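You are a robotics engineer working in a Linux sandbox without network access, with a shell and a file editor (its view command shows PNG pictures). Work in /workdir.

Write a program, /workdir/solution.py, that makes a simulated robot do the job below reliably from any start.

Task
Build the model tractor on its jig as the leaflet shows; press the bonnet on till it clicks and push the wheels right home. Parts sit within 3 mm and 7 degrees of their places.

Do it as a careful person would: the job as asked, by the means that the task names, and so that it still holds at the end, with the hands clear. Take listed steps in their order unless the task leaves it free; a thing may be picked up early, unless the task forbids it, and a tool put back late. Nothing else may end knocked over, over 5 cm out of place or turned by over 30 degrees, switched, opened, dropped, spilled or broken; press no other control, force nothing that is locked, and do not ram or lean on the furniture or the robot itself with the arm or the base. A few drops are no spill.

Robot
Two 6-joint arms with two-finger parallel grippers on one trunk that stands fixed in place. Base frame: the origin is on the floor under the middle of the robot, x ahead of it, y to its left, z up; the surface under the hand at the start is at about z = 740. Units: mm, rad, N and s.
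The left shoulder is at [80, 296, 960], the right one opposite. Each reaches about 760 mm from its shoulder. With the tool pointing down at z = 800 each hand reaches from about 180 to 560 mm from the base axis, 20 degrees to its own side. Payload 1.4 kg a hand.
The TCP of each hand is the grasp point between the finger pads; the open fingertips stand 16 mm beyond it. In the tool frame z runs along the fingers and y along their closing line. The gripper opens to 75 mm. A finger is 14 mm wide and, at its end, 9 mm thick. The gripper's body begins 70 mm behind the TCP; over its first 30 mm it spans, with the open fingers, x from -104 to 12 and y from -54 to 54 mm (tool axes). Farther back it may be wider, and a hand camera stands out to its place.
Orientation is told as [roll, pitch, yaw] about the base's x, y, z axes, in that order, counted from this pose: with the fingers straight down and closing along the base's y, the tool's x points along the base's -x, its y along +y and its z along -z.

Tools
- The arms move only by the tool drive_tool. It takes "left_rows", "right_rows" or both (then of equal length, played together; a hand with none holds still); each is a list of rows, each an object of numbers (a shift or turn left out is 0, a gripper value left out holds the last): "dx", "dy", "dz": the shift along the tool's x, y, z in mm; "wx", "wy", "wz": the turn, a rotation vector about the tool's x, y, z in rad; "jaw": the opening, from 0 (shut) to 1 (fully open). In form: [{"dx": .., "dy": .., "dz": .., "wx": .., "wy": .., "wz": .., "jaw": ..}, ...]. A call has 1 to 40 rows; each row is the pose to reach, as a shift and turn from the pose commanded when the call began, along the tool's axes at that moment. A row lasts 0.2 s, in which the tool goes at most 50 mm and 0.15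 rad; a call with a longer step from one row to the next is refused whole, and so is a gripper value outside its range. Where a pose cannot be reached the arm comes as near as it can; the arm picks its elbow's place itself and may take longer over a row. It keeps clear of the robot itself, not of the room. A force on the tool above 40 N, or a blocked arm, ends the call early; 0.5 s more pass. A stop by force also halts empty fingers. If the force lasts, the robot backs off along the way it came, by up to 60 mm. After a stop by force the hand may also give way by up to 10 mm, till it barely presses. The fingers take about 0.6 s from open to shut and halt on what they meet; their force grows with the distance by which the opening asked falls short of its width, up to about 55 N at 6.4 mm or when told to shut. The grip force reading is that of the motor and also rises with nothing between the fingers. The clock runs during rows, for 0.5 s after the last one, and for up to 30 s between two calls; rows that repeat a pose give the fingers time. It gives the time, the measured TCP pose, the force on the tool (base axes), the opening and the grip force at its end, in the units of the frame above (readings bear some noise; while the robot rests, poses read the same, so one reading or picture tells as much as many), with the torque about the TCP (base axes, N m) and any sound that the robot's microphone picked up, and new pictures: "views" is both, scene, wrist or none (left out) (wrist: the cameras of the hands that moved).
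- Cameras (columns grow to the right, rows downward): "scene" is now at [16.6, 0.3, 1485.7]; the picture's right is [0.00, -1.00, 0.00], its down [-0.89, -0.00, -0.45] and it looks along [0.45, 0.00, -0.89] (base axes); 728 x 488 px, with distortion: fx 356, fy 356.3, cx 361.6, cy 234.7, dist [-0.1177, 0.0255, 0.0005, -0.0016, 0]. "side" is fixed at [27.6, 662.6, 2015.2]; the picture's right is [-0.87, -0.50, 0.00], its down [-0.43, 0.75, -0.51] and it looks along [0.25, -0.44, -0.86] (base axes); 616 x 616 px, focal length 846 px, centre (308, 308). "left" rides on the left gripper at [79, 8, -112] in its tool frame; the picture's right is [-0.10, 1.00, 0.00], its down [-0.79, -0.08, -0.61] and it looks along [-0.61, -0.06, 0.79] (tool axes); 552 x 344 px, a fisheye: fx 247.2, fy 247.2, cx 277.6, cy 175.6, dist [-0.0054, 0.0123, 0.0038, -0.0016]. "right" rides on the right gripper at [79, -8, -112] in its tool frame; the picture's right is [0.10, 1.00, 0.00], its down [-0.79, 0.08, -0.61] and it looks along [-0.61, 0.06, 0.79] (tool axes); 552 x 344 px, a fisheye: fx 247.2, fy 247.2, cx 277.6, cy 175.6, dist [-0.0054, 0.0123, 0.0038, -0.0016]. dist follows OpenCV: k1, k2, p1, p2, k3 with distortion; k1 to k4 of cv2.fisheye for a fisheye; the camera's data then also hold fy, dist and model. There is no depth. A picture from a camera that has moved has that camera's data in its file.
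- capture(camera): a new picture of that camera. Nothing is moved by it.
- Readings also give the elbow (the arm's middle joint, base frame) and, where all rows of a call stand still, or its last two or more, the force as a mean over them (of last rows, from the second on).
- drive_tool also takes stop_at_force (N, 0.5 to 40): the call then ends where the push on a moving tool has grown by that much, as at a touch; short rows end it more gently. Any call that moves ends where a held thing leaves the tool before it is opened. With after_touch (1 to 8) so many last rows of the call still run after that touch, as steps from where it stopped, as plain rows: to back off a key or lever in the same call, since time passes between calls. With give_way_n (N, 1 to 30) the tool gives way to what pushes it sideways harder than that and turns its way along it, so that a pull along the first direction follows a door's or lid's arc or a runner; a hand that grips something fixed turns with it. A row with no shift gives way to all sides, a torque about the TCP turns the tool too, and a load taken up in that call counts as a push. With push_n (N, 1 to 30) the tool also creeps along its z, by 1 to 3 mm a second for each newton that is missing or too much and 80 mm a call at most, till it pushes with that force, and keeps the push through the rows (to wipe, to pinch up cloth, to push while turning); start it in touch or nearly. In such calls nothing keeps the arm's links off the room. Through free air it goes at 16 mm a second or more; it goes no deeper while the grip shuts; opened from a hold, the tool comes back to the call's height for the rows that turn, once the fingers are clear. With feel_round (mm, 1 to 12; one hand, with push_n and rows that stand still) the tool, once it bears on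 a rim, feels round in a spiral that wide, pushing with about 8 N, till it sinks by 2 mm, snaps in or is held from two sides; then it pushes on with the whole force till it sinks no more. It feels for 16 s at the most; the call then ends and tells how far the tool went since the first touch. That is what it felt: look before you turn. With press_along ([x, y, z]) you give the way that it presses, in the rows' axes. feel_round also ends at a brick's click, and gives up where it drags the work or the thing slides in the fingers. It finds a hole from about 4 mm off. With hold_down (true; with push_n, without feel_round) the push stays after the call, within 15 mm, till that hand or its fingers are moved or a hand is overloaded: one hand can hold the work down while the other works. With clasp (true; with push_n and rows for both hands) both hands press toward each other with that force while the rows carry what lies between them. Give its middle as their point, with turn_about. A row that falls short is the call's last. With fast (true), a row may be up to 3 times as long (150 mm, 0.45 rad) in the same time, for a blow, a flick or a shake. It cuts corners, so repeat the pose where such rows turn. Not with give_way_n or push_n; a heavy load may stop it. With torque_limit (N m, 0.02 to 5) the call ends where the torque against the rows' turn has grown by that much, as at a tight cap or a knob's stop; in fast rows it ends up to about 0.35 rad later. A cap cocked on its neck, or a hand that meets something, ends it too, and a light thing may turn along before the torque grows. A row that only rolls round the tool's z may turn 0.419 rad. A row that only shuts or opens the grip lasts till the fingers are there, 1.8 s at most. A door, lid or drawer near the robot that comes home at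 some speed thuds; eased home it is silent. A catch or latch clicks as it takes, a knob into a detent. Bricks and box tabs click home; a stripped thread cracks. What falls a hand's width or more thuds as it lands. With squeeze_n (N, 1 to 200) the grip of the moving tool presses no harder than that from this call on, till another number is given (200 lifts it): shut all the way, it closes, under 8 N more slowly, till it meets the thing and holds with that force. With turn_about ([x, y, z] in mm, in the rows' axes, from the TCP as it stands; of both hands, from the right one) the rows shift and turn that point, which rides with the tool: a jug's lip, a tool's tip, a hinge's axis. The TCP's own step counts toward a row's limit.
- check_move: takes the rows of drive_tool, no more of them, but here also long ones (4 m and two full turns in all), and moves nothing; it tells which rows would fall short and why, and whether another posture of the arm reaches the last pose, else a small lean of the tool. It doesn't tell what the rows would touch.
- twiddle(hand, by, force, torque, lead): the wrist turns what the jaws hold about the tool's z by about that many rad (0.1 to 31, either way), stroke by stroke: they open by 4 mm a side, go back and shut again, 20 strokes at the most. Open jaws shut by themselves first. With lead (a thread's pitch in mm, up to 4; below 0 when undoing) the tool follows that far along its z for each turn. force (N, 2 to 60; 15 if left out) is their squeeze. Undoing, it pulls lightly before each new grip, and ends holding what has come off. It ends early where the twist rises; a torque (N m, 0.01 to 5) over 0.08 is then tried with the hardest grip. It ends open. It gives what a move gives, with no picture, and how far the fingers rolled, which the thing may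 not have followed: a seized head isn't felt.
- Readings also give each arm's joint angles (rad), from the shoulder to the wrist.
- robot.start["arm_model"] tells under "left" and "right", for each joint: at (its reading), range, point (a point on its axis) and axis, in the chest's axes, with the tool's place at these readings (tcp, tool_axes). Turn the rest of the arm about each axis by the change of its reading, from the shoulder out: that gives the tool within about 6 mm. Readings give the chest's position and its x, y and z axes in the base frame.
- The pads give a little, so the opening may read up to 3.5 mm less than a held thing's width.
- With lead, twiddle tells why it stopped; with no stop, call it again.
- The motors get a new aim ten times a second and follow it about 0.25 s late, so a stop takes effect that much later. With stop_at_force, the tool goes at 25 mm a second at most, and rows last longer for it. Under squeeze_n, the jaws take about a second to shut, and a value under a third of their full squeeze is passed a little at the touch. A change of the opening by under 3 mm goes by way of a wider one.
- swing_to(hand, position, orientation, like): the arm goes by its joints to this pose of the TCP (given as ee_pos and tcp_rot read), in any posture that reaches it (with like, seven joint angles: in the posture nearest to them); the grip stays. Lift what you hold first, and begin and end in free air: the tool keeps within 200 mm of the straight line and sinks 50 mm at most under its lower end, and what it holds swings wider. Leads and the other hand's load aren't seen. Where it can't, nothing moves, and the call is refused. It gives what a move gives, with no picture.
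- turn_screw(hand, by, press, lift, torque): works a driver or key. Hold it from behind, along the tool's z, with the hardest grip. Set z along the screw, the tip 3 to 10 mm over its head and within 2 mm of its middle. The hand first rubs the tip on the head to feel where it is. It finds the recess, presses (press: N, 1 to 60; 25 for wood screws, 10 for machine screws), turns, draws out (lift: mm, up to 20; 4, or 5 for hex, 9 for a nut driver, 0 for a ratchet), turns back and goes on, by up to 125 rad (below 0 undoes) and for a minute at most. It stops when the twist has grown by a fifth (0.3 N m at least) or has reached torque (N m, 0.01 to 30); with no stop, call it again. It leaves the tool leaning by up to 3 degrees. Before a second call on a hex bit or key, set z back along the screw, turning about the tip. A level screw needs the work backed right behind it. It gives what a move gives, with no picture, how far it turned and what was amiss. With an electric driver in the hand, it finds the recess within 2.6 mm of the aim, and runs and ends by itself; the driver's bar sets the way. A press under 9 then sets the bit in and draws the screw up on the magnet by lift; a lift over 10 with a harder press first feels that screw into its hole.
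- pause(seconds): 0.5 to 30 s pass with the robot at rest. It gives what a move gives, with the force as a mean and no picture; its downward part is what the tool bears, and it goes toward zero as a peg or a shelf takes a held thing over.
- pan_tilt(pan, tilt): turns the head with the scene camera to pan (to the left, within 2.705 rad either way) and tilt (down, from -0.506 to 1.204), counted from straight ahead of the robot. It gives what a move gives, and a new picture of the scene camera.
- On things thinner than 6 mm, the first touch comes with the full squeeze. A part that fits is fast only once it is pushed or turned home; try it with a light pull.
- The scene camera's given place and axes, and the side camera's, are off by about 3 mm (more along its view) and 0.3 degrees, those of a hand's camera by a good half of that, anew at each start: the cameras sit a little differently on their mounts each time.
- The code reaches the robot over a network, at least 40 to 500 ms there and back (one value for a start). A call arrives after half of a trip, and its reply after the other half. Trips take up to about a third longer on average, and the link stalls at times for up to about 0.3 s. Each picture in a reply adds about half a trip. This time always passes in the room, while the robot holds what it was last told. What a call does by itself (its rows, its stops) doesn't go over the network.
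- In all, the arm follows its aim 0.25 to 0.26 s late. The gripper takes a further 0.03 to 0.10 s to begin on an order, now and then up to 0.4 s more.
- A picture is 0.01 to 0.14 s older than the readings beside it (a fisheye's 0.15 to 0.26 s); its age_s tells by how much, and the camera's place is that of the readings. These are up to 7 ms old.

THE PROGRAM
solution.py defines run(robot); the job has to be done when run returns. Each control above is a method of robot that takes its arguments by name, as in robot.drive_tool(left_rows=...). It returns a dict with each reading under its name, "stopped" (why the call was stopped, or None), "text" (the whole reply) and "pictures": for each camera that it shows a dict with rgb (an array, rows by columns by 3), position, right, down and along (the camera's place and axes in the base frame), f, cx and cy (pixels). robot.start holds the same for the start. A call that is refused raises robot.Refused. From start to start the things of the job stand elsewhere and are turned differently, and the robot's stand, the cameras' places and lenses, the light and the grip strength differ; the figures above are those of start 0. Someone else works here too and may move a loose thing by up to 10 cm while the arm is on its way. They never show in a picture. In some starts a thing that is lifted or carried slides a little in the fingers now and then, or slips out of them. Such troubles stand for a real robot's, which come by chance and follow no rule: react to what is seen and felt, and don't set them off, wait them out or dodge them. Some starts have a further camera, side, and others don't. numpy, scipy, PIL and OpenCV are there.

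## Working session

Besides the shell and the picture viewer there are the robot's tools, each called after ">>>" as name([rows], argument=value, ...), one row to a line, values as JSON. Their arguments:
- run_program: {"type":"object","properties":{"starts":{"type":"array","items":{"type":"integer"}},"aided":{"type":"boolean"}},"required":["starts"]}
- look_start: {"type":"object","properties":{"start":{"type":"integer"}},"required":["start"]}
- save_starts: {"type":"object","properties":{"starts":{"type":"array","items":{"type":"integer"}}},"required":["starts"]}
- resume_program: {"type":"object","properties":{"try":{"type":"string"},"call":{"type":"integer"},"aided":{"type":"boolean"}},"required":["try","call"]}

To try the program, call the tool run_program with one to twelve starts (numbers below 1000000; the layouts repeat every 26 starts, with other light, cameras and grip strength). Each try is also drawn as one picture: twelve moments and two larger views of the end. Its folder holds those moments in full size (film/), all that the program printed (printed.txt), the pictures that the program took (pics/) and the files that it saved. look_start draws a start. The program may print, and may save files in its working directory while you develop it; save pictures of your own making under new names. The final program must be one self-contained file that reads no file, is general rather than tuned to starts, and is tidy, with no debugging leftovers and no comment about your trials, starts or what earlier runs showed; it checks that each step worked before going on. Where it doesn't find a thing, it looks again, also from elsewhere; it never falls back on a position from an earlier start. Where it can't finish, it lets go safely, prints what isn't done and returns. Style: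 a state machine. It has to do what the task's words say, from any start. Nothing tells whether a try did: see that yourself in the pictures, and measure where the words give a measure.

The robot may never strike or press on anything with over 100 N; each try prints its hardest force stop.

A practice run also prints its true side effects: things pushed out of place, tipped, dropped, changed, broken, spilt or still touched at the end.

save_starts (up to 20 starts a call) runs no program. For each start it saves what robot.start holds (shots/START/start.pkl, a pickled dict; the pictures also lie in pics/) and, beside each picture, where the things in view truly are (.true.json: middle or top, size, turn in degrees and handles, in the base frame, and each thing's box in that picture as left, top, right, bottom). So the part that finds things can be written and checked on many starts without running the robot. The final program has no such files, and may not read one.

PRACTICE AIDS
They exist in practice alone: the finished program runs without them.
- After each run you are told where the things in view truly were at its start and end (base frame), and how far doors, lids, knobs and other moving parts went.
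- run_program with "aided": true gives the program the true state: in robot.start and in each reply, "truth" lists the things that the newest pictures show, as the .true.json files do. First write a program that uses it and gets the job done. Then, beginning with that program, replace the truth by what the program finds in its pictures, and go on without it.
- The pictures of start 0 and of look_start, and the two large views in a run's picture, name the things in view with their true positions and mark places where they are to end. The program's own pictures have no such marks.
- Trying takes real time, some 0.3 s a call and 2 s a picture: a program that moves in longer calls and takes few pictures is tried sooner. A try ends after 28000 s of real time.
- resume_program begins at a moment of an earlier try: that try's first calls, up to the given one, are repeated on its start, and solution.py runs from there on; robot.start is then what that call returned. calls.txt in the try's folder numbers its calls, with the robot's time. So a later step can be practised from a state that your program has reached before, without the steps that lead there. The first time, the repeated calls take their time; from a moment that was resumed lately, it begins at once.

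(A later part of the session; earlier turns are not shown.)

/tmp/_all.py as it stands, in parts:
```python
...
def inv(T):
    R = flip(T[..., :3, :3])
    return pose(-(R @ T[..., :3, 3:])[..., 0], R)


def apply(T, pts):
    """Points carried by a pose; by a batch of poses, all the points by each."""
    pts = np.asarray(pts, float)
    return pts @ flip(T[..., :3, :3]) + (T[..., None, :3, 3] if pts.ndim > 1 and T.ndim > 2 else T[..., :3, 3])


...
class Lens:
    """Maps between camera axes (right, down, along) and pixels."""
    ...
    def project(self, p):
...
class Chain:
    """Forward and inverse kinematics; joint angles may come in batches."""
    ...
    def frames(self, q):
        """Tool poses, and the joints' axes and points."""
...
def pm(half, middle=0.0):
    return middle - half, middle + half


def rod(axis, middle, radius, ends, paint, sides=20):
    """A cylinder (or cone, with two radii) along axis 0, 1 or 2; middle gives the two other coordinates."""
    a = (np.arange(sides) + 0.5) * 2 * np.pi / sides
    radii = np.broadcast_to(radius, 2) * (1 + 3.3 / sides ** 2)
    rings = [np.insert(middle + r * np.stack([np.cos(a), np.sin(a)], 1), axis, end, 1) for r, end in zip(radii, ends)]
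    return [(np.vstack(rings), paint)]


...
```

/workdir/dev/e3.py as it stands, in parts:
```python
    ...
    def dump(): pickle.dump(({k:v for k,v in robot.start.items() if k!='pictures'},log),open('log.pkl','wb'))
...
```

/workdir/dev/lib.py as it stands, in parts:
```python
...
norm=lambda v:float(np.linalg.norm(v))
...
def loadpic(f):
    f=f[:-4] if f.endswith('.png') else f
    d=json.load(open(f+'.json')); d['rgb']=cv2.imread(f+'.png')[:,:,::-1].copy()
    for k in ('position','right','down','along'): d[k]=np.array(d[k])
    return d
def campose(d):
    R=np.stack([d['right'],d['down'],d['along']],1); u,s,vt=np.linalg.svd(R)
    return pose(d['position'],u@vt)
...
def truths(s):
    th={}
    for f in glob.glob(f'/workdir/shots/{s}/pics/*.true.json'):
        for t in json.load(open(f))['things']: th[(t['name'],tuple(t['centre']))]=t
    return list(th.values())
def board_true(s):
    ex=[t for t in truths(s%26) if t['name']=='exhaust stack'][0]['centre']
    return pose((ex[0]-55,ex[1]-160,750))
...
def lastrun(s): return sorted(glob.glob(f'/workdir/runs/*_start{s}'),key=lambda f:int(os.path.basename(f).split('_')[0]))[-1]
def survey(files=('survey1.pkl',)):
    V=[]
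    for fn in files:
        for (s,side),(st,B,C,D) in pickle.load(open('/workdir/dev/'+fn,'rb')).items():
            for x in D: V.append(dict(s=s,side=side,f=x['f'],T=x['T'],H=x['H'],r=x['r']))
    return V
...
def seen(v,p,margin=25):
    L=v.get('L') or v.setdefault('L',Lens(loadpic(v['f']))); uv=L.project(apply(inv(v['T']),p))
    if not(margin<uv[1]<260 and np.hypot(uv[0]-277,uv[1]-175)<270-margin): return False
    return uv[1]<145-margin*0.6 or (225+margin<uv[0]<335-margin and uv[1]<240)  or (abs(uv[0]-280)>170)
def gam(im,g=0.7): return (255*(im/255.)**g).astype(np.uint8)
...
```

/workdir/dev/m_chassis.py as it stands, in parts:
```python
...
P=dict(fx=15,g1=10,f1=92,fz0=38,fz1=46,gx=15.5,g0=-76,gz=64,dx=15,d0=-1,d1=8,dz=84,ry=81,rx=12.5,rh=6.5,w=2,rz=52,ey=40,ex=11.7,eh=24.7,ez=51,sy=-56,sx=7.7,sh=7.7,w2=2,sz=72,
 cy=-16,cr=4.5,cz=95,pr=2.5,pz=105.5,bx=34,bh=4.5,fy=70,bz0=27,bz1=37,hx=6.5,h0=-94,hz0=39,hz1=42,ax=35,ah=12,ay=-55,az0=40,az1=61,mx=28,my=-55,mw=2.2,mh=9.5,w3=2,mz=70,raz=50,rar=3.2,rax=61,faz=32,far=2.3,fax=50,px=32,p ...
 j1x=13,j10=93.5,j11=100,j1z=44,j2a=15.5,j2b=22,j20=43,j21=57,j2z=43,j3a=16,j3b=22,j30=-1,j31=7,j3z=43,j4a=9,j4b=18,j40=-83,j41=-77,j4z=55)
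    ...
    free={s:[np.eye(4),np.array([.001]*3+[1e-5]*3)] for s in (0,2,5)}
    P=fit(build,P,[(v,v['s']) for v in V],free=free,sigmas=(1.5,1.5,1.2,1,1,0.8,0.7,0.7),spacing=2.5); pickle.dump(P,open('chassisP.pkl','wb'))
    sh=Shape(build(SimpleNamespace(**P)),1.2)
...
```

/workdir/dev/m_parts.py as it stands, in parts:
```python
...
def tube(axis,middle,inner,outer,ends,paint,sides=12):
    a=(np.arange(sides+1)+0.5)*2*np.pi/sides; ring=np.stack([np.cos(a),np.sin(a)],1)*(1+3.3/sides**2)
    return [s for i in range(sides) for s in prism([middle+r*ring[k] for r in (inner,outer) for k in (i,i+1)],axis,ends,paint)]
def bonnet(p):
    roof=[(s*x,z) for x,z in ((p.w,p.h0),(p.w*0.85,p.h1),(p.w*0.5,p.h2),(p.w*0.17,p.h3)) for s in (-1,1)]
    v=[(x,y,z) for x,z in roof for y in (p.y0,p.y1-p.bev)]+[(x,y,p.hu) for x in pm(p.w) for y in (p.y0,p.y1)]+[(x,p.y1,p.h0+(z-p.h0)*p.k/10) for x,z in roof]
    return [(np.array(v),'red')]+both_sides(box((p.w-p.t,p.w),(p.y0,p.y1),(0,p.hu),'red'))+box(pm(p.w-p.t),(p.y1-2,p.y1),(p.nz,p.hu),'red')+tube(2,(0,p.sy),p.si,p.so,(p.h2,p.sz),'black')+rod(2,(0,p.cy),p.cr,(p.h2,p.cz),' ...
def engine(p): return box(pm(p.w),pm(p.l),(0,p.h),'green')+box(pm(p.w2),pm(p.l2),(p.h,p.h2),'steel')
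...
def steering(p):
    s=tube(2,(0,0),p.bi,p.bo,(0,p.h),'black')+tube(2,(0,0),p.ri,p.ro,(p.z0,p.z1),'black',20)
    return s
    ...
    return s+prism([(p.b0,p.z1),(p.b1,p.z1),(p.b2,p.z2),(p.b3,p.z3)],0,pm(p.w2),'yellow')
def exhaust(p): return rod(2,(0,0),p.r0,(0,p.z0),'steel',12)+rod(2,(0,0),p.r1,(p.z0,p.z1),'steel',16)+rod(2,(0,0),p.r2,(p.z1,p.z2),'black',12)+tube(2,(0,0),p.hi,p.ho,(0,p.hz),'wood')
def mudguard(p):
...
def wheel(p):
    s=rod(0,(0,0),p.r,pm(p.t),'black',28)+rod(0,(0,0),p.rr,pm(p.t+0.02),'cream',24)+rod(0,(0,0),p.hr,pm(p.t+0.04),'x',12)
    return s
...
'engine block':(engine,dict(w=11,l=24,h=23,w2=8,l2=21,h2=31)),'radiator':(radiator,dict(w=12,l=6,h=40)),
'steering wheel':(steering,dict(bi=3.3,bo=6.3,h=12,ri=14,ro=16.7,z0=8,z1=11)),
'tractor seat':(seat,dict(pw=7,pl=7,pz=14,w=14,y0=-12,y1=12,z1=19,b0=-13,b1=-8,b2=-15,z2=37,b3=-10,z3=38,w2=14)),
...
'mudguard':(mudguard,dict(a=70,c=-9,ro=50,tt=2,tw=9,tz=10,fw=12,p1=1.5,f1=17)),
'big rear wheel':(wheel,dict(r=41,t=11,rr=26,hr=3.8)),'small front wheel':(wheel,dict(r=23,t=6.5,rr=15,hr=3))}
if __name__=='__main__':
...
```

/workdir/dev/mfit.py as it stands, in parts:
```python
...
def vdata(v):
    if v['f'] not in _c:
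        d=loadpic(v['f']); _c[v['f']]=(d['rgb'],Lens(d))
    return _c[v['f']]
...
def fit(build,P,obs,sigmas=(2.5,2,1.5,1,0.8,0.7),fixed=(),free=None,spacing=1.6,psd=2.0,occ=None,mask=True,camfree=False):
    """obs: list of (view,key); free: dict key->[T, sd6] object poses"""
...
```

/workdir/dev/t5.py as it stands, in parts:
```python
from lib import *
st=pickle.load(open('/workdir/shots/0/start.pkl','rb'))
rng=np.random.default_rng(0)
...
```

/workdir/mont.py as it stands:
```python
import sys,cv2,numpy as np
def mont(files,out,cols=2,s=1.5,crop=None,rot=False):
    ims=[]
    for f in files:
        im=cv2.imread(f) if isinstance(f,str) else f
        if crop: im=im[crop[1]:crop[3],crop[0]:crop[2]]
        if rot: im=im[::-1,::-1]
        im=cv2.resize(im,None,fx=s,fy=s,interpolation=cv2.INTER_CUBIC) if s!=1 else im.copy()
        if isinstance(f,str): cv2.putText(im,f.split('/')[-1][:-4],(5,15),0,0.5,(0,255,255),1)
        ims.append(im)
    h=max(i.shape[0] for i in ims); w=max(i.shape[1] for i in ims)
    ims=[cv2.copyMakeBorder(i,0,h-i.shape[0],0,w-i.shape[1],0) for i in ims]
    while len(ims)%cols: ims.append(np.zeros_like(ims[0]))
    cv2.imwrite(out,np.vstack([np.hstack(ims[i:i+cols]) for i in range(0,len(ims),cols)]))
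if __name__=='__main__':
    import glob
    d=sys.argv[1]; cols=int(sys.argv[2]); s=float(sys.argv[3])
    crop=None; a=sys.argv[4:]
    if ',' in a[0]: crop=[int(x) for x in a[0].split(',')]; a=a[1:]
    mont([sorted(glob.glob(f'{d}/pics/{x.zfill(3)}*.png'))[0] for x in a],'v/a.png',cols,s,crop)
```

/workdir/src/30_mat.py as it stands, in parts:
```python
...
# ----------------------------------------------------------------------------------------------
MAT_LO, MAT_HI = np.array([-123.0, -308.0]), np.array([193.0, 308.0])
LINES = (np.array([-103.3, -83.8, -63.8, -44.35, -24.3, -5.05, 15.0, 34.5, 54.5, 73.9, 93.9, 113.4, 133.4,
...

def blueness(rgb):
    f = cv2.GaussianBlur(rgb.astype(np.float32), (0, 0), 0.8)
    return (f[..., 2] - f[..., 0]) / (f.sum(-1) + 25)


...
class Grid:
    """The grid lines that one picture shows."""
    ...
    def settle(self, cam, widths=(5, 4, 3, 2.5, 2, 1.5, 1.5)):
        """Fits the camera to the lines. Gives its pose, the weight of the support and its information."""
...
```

View /workdir/v/b.png

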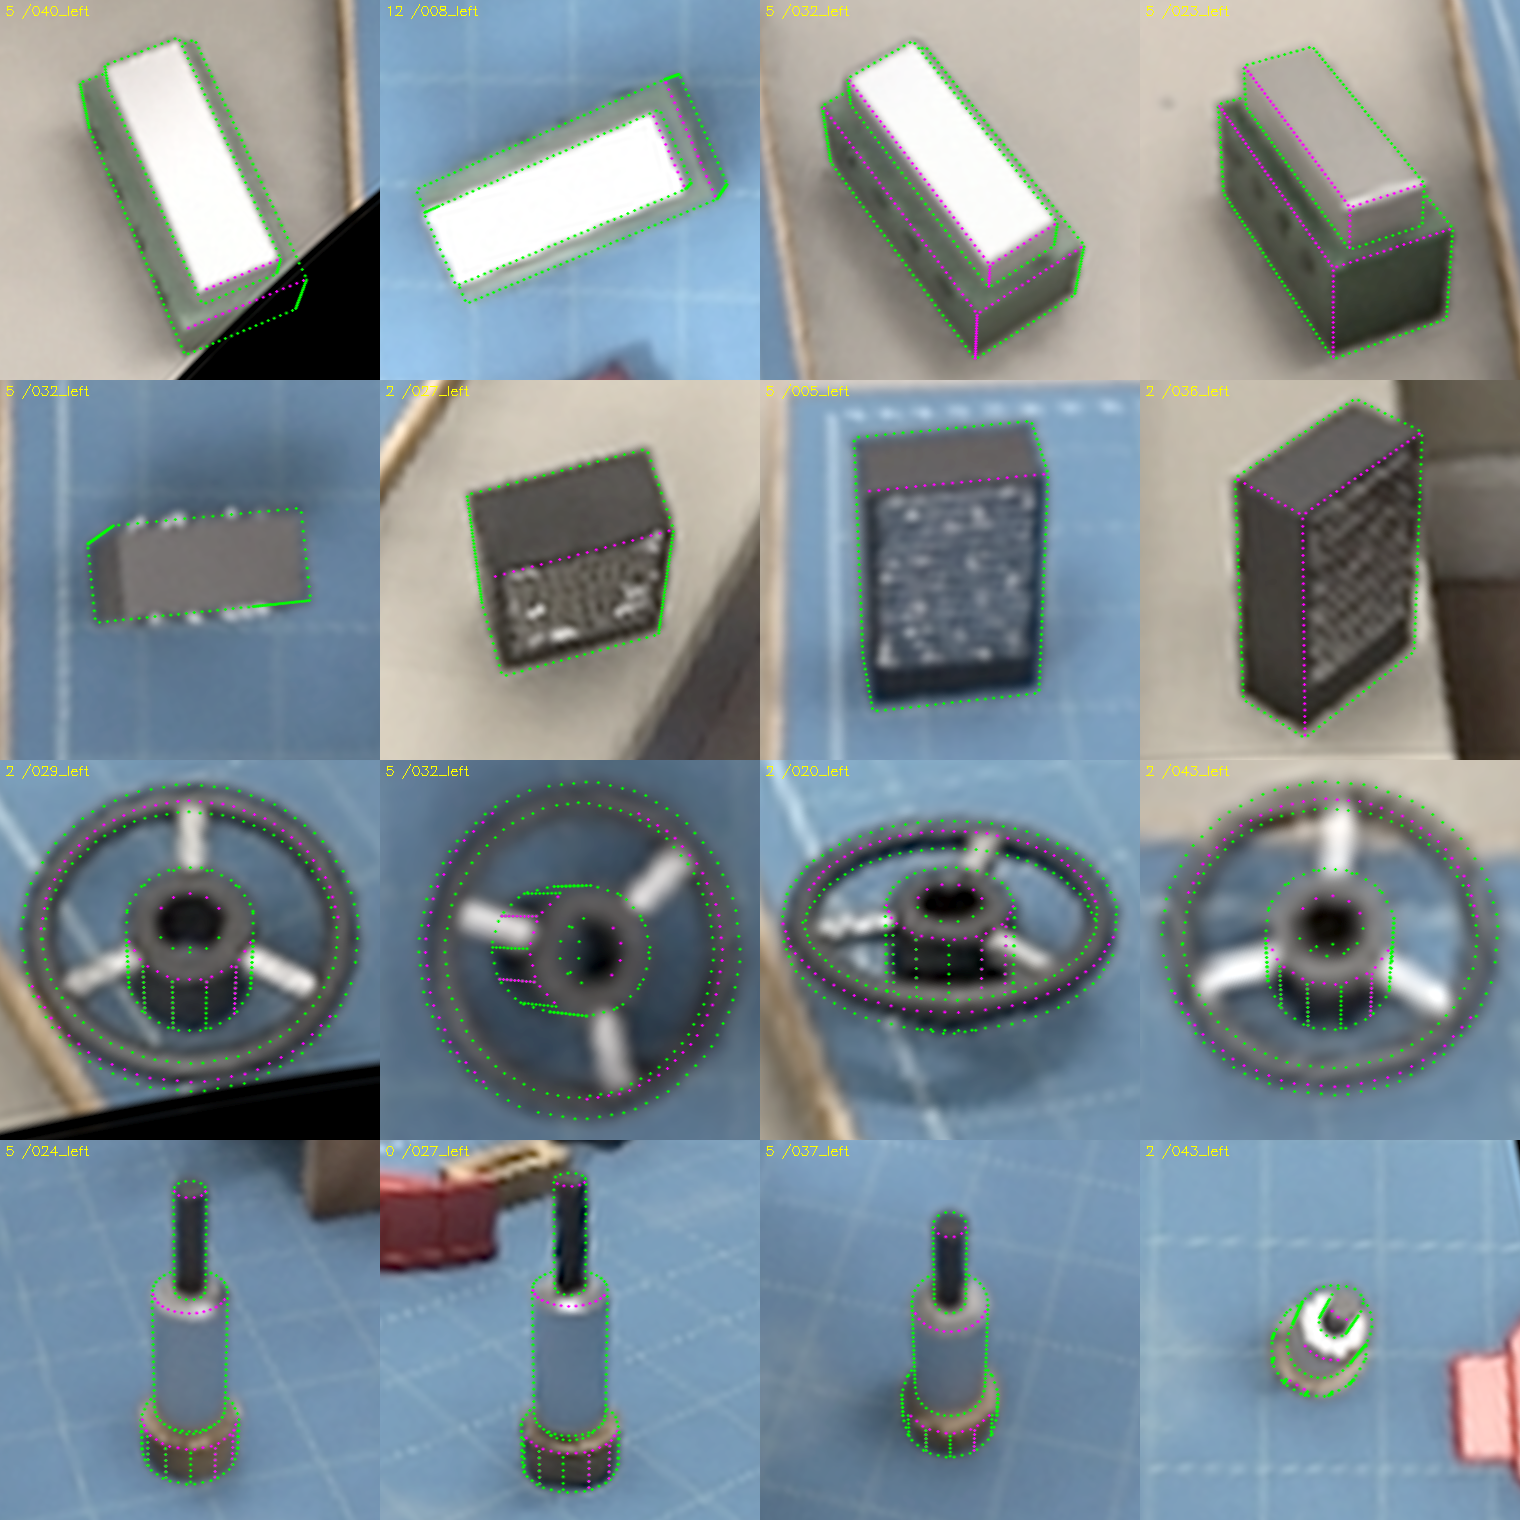

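View /workdir/v/a.png

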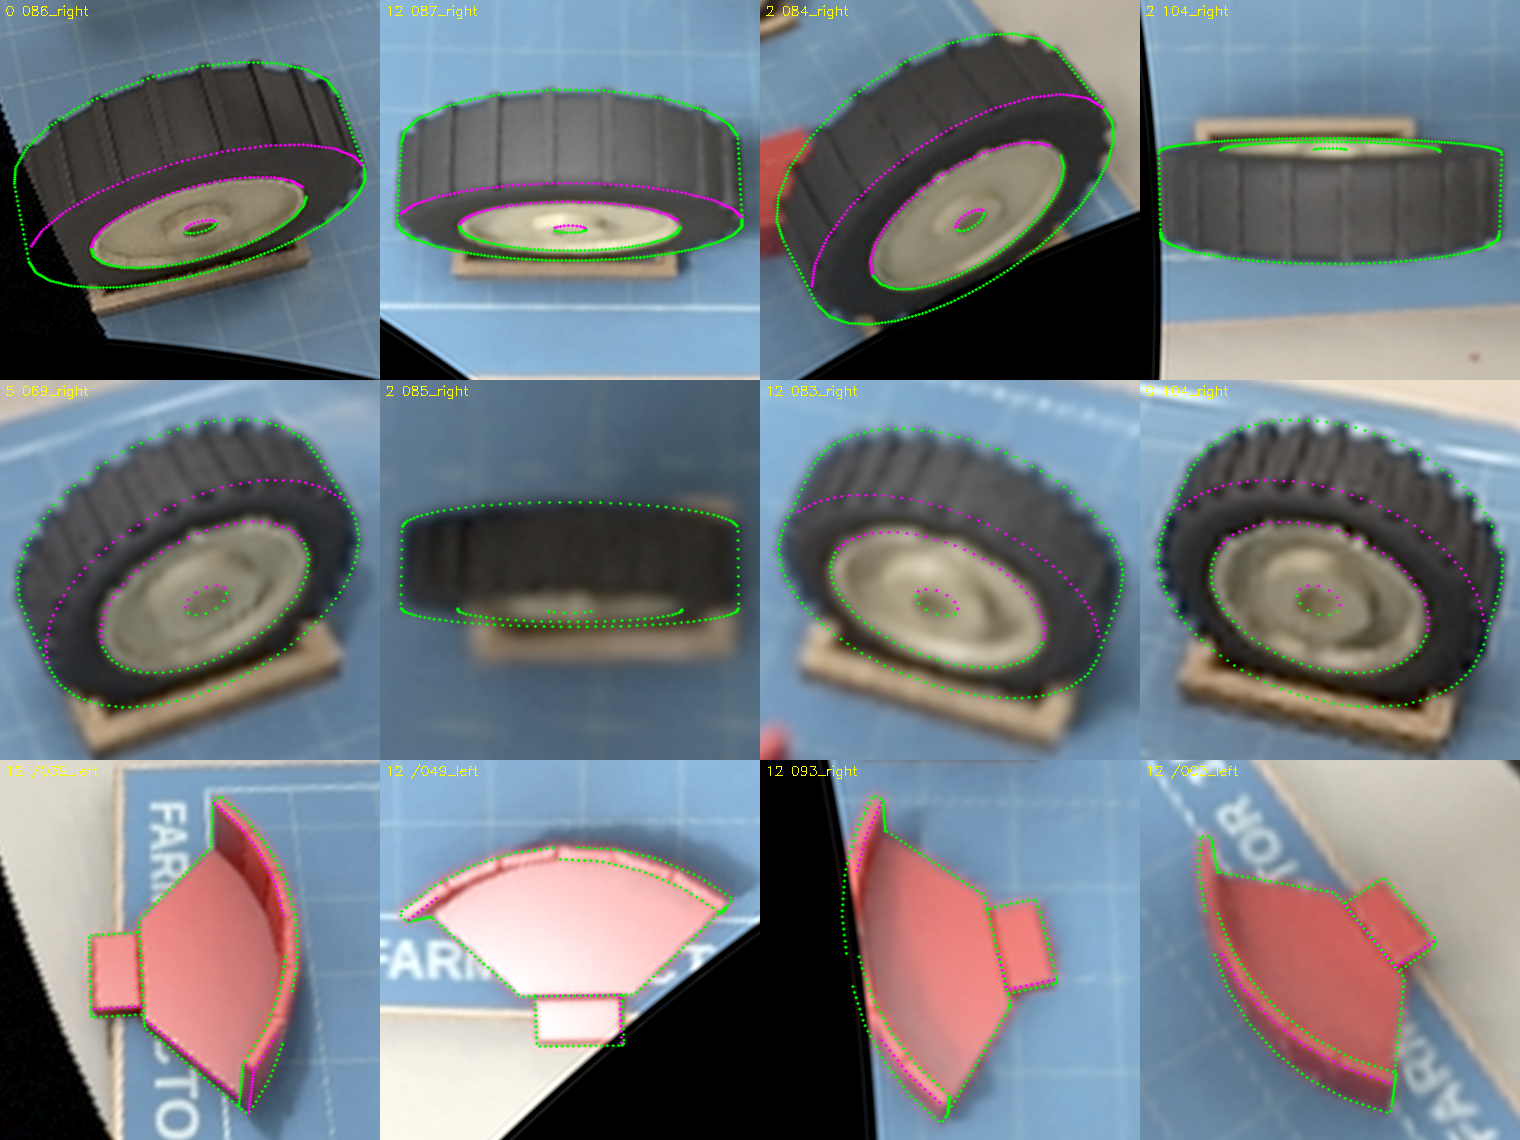

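```bash
cd /workdir/dev && python3 - <<'E'
from lib import *
X=(LINES[0]*1.0037+0.3).round(2); Y=(LINES[1]*1.0022).round(2); print(X,Y,np.diff(X),np.diff(Y))
s=open('/workdir/src/30_mat.py').read(); a=s.index('MAT_LO, MAT_HI ='); b=s.index('def blueness')
import textwrap
f=lambda v:', '.join(f'{x:g}' for x in v)
s=s[:a]+f'''MAT_LO, MAT_HI = np.array([-123.0, -308.5]), np.array([194.0, 308.5])
HALF_ROW = np.array([{textwrap.fill(f(Y[16:]),95,subsequent_indent=' '*21)}])
LINES = (np.array([{textwrap.fill(f(X),95,subsequent_indent=' '*19)}]),
         np.r_[-HALF_ROW[::-1], HALF_ROW])
PITCH = (19.8, 19.86)


'''+s[b:]
open('/workdir/src/30_mat.py','w').write(s)
E
python3 - <<'E'
from lib import *
S=pickle.load(open('survey1.pkl','rb'))
for k,(st,B,C,D) in S.items():
    for x in D:
        p=loadpic(x['f']); T=x['T'].copy(); T[:3,3]=T[:3,3]*[1.0037,1.0022,1.003]+[0.3,0,0]
        x['T'],sup,x['H']=Grid(p['rgb'],Lens(p)).settle(T,(2,1.5,1.5))
pickle.dump(S,open('survey1.pkl','wb'))
s=open('m_parts.py').read()
s=s.replace("tube(2,(0,p.sy),p.si,p.so,(p.h2,p.sz),'black')","rod(2,(0,p.sy),p.so,(p.h2,p.sz),'black',16)+rod(2,(0,p.sy),p.si,(p.sz-1,p.sz+0.02),'hole',12)")
s=s.replace("s=tube(2,(0,0),p.bi,p.bo,(0,p.h),'black')+tube(2,(0,0),p.ri,p.ro,(p.z0,p.z1),'black',20)",
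 "s=rod(2,(0,0),p.bo,(0,p.h),'black',16)+rod(2,(0,0),p.bi,(-0.02,p.h+0.02),'hole',12)+torus(p.R,p.r,p.z0)").replace("ri=14,ro=16.7,z0=8,z1=11","R=15.5,r=1.4,z0=9.4")
s=s.replace("def bonnet","""def torus(R,r,z,sides=20):
    a=np.arange(sides+1)*2*np.pi/sides; b=(np.arange(6)+0.5)*np.pi/3; r=r*1.05; R=R*(1+3.3/sides**2)
    ring=[np.stack([(R+r*np.cos(b))*np.cos(t),(R+r*np.cos(b))*np.sin(t),z+r*np.sin(b)],1) for t in a]
    return [(np.vstack(ring[i:i+2]),'black') for i in range(sides)]
def bonnet""")
s=s.replace("tube(2,(0,0),p.hi,p.ho,(0,p.hz),'wood')","rod(2,(0,0),p.ho,(0,p.hz),'wood',16)")
s=s.replace("s=rod(0,(0,0),p.r,pm(p.t),'black',28)+rod(0,(0,0),p.rr,pm(p.t+0.02),'cream',24)+rod(0,(0,0),p.hr,pm(p.t+0.04),'x',12)",
 "s=[(np.vstack([rod(0,(0,0),p.r,pm(p.t-p.b),'black',24)[0][0],rod(0,(0,0),p.r-p.b2,pm(p.t),'black',24)[0][0]]),'black')]+rod(0,(0,0),p.rr,pm(p.t+0.05),'cream',24)+rod(0,(0,0),p.br,pm(p.ht),'cream',16)+rod(0,(0,0),p.hr,pm(p.ht+0.02),'hole',12)")
s=s.replace("dict(r=41,t=11,rr=26,hr=3.8)","dict(r=41,t=10,b=1.5,b2=2,rr=26.6,hr=3.8,br=9,ht=11)").replace("dict(r=23,t=6.5,rr=15,hr=3)","dict(r=23.2,t=5.8,b=1,b2=1.5,rr=15.5,hr=3,br=7,ht=6.5)")
open('m_parts.py','w').write(s)
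s=open('m_chassis.py').read().replace("P=fit(build,P,","P=pickle.load(open('chassisP.pkl','rb')); P.update(far=2.4,faz=32,w=2,w2=2,w3=2,hz0=39.5,hz1=42.5,pz0=41.5,pz1=43.5); P=fit(build,P,").replace("spacing=2.5)","spacing=2.5,fixed=('far','hz0','pz0'))").replace("(1.5,1.5,1.2,1,1,0.8,0.7,0.7)","(1,1,0.8,0.7,0.6,0.6)")
open('m_chassis.py','w').write(s)
E
python3 m_chassis.py; cp ../v/a.png ../v/b.png; python3 m_parts.py bonnet tractor mud engine radi exh| grep -v '^(' ; python3 m_parts.py steer big small exh
```

```text
[-103.38  -83.81  -63.74  -44.21  -24.09   -4.77   15.36   34.93   55.     74.47   94.55  114.12  134.19  153.56  173.74  185.78] [-300.16 -288.13 -267.79 -248.45 -228.   -208.76 -188.31 -169.07 -148.63 -129.33 -108.89  -89.6   -69.15  -49.86  -29.46  -10.22   10.22   29.46   49.86   69.15   89.6
  108.89  129.33  148.63  169.07  188.31  208.76  228.    248.45  267.79  288.13  300.16] [19.57 20.07 19.53 20.12 19.32 20.13 19.57 20.07 19.47 20.08 19.57 20.07 19.37 20.18 12.04] [12.03 20.34 19.34 20.45 19.24 20.45 19.24 20.44 19.3  20.44 19.29 20.45 19.29 20.4  19.24 20.44 19.24 20.4  19.29 20.45 19.29 20.44 19.3  20.44 19.24 20.45 19.24 20.45
 19.34 20.34 12.03]
125
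pts 113869 w 0.64 rms 0.37 fx=14.91 g1=10.2 f1=93.71 fz0=38.57 fz1=45.29 gx=14.78 g0=-75.53 gz=63.25 dx=14.85 d0=-0.57 d1=8.67 dz=85.56 ry=80.87 rx=12.97 rh=7.07 w=1.29 rz=51.45 ey=39.7 ex=12.18 eh=25.34 ez=50.54 sy=-56.02 sx=7.81 sh=7.79 w2=1.52 sz=72.56 cy=-15.96 cr=4.67 cz=93.74 pr=2.78 pz=104.91 bx=33.69 bh=4.68 fy=70.1 bz0=27.74 bz1=37.43 hx=6.81 h0=-93.88 hz1=42.67 ax=35.68 ah=11.56 ay=-55.0 az0=41.88 az1=58.43 mx=28.06 my=-54.99 mw=2.36 mh=9.49 w3=2.33 mz=68.64 raz=49.4 rar=3.56 rax=59.88 faz=31.46 fax=50.13 px=31.8 p0=-42.61 p1=-4.09 pz1=43.52 j1x=11.88 j10=94.69 j11=100.84 j1z=43.8 j2a=12.94? j2b=20.86 j20=44.11 j21=57.99 j2z=43.73 j3a=15.48 j3b=20.89 j30=-1.81 j31=7.91 j3z=43.62 j4a=8.07 j4b=17.82 j40=-82.87 j41=-76.59 j4z=47.85
pts 10837 w 0.57 rms 0.29 w=18.08 h0=15.67? h1=19.28 h2=21.57? h3=22.35? y0=-45.84? y1=46.13? bev=3.77 hu=14.75? k=3.71? t=1.6? nz=4.18? sy=17.14? si=3.31 so=6.36 sz=31.64 cy=-28.84? cr=3.19 cz=23.65?
pts 1304 w 0.54 rms 0.38 pw=6.31? pl=6.93? pz=15.36? w=13.56 y0=-12.44? y1=11.63? z1=18.29? b0=-13.74? b1=-9.44? b2=-14.53? z2=36.5? b3=-9.35? z3=36.7? w2=13.29?
pts 6044 w 0.52 rms 0.34 a=69.78? c=-9.07? ro=49.56? tt=1.7? tw=8.83 tz=10.41? fw=11.9? p1=1.83 f1=16.6?
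pts 3079 w 0.50 rms 0.39 w=10.89 l=23.77 h=21.13? w2=6.67 l2=21.01 h2=30.22?
pts 1072 w 0.49 rms 0.31 w=11.87 l=5.85 h=39.19?
pts 4219 w 0.45 rms 0.35 r0=3.0? z0=9.69? r1=5.75 z1=33.42? r2=2.34 z2=51.7? hi=4.0? ho=7.73 hz=7.6?
pts 2562 w 0.56 rms 0.39 bi=3.28? bo=6.28 h=11.74? R=16.11 r=0.93 z0=9.72
(2, 0) [ 15.01 293.12  -0.  ] [90. 90.  0.]
(5, 0) [108.01 229.96   0.  ] [90. 90.  0.]
pts 38432 w 0.42 rms 0.51 r=41.27 t=10.38 b=0.71 b2=1.62? rr=26.74 hr=4.12 br=7.52 ht=10.92
(0, 0) [ -79.92 -189.84   41.11] [90.56 90.    0.56]
(0, 1) [  20.16 -249.93   41.05] [90.02 90.    0.02]
(2, 0) [ -79.9  -190.02   41.  ] [89.51 90.    0.49]
(2, 1) [  20.14 -250.11   40.84] [90.04 90.    0.04]
(5, 0) [ -79.87 -189.93   41.07] [89.6 90.   0.4]
(5, 1) [  20.07 -249.98   41.27] [90.41 90.    0.41]
(12, 0) [ -79.94 -190.05   41.  ] [89.76 90.    0.24]
(12, 1) [  20.15 -250.02   41.08] [90.19 90.    0.19]
pts 5700 w 0.41 rms 0.51 r=23.11 t=5.95 b=-0.2 b2=1.5? rr=15.29 hr=3.12? br=7.33? ht=6.44
(0, 0) [ 134.68 -135.23   24.23] [89.26 90.    0.74]
(0, 1) [ 134.91 -230.04   24.29] [89.8 90.   0.2]
(2, 0) [ 134.69 -135.04   24.27] [89.79 90.    0.21]
(2, 1) [ 134.54 -230.06   24.31] [89.62 90.    0.38]
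(5, 0) [ 134.64 -134.98   24.28] [91.56 90.    1.56]
(5, 1) [ 134.82 -229.96   24.24] [90.39 90.    0.39]
(12, 0) [ 134.64 -135.07   24.23] [91.78 90.01  1.78]
(12, 1) [ 134.65 -229.92   24.23] [91.42 90.    1.42]
pts 4219 w 0.45 rms 0.35 r0=3.0? z0=9.69? r1=5.75 z1=33.42? r2=2.34 z2=51.7? hi=4.0? ho=7.73 hz=7.6?
(0, 0) [ 55.17 159.92   0.  ] [90. 90.  0.]
(2, 0) [ 55.11 159.95   0.  ] [90. 90.  0.]
(5, 0) [ 55.13 159.99   0.  ] [90. 90.  0.]
(12, 0) [ 55.12 160.    -0.  ] [90. 90.  0.]
```

View /workdir/v/b.png

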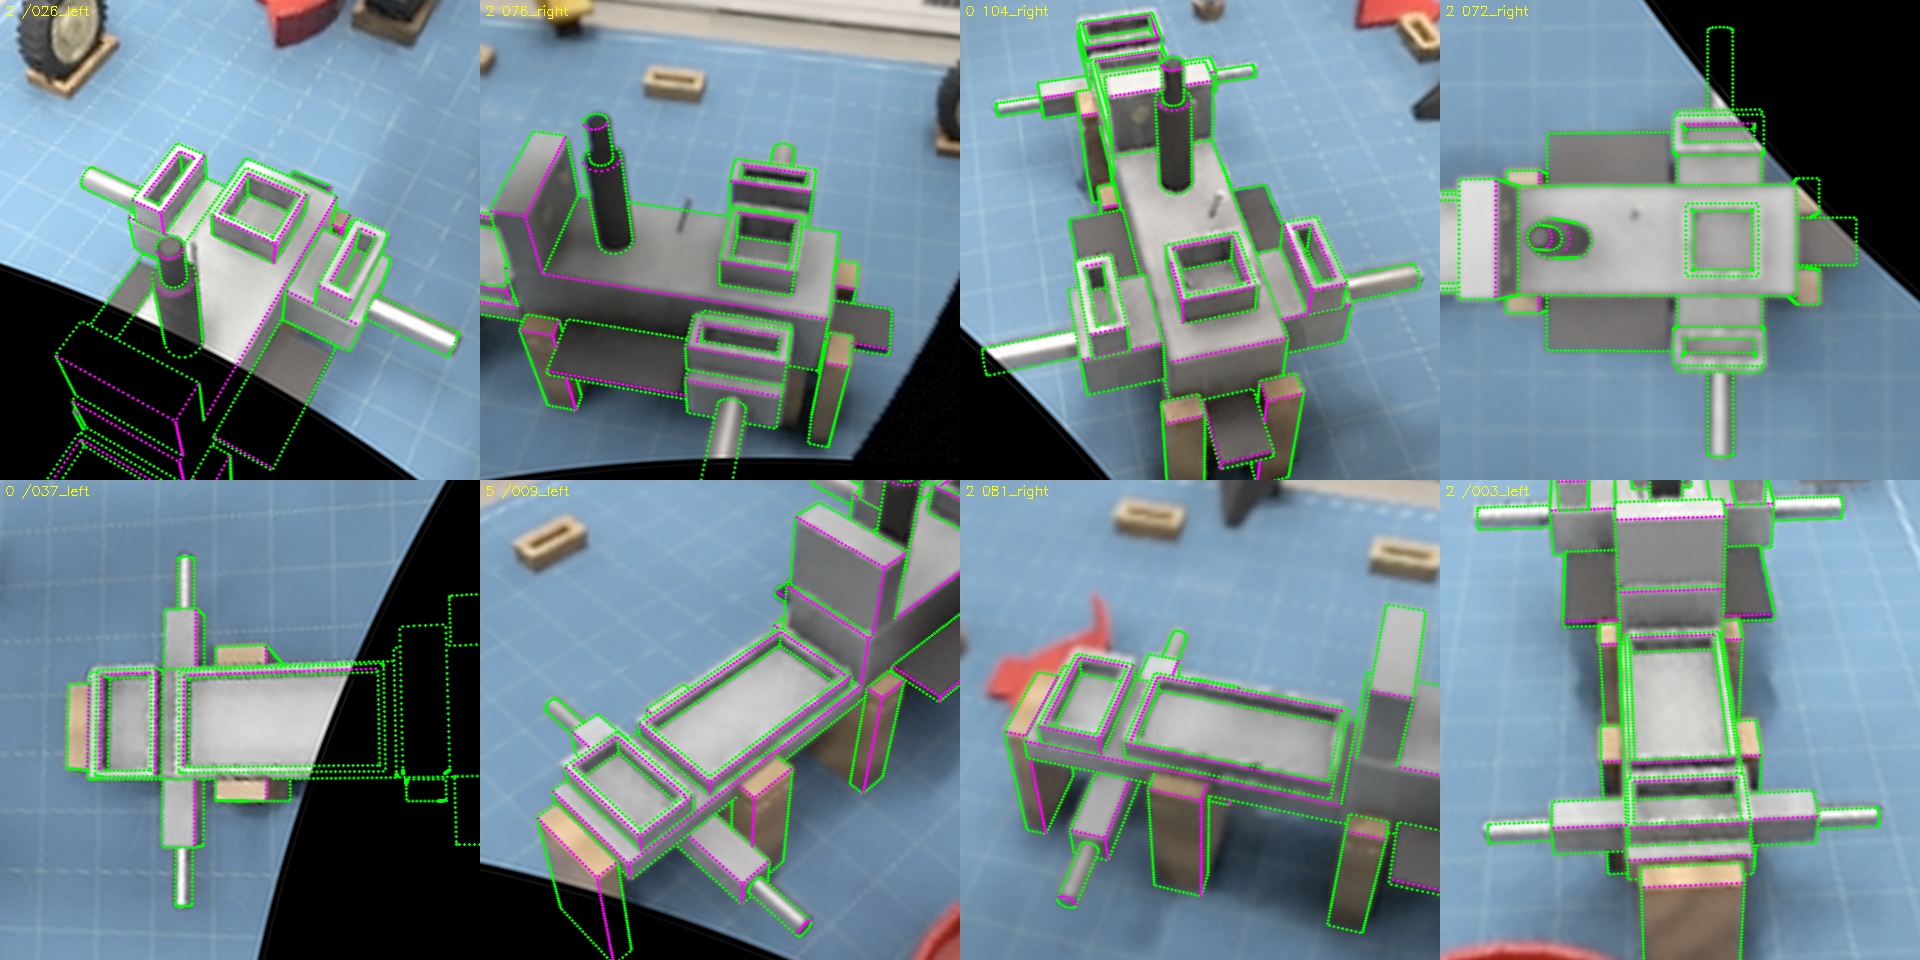

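```bash
cd /workdir/dev
python3 - <<'E'
from lib import *
for s in range(0,26,2):
    B=board_true(s)
    for t in truths(s):
        if 'leaf' in t['name']: print(s,B[:2,3],np.array(t['centre'])-B[:3,3],t['size'],t['yaw'])
st=pickle.load(open('/workdir/shots/0/start.pkl','rb')); ch=Chain(st,'left'); T,ax,pt=ch.frames(ch.at); print(pt,ax,T[:3,3],ch.lo,ch.hi)
# top-down maps at several heights
ims=[]
for z in (890,860):
  for f in ('/workdir/shots/3/pics/000_scene.png','/workdir/shots/0/pics/000_side.png'):
    d=loadpic(f); L=Lens(d); X,Y=np.meshgrid(np.arange(400,-100,-1.5),np.arange(550,-550,-1.5),indexing='ij'); uv=L.project(apply(inv(campose(d)),np.stack([X,Y,0*X+z],-1))).astype(np.float32)
    im=gam(cv2.remap(d['rgb'],uv[...,0],uv[...,1],1)[:,:,::-1].copy(),0.6)
    for x in range(0,400,50): cv2.putText(im,f'-{x}',(360,int((400-x)/1.5)+4),0,0.4,(0,0,255))
    ims.append(im)
mont(ims,'/workdir/v/a.png',2,1)
V=survey(); ims=[]
for c,sz in (((20,-250,6),90),((135,-135,5),90),((147,110,8),60),((147,5,8),60)):
  for v in sorted([v for v in V if seen(v,np.array(c,float))],key=lambda v:norm(v['T'][:3,3]-c))[:6:3]:
    rgb,L=vdata(v) if 0 else (loadpic(v['f'])['rgb'],Lens(loadpic(v['f']))); g=np.linspace(-sz/2,sz/2,360); X,Y=np.meshgrid(c[0]+g,c[1]+g); uv=L.project(apply(inv(v['T']),np.stack([X,Y,0*X+c[2]],-1))).astype(np.float32)
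    im=cv2.remap(rgb,uv[...,0],uv[...,1],2)[:,:,::-1].copy()
    for a in range(-40,41,10):
        for b in range(-40,41,10): cv2.circle(im,(int(180+a*360/sz),int(180+b*360/sz)),2 if a or b else 4,(0,0,255),-1)
    ims.append(im)
mont(ims,'/workdir/v/b.png',4,1)
E
```

```text
20 [370. 100.] [325.   0. 123.] [420.0, 193.0, 265.0] -90.0
[[  60.1  300.2  919.2]
 [  79.7  296.4  960.1]
 [ 108.1  291.  1222.5]
 [ 354.3  243.7 1250.1]
 [ 393.5  236.2 1176.4]
 [ 354.9  243.6 1140.8]] [[ 0.    0.   -1.  ]
 [ 0.19  0.98  0.  ]
 [ 0.19  0.98  0.  ]
 [ 0.19  0.98  0.  ]
 [ 0.98 -0.19  0.01]
 [-0.01  0.    1.  ]] [ 311.7  243.8 1009.6] [-2.58 -1.54  0.03 -1.54  0.03 -2.06] [3.02 2.06 3.05 1.54 3.11 2.06]
```

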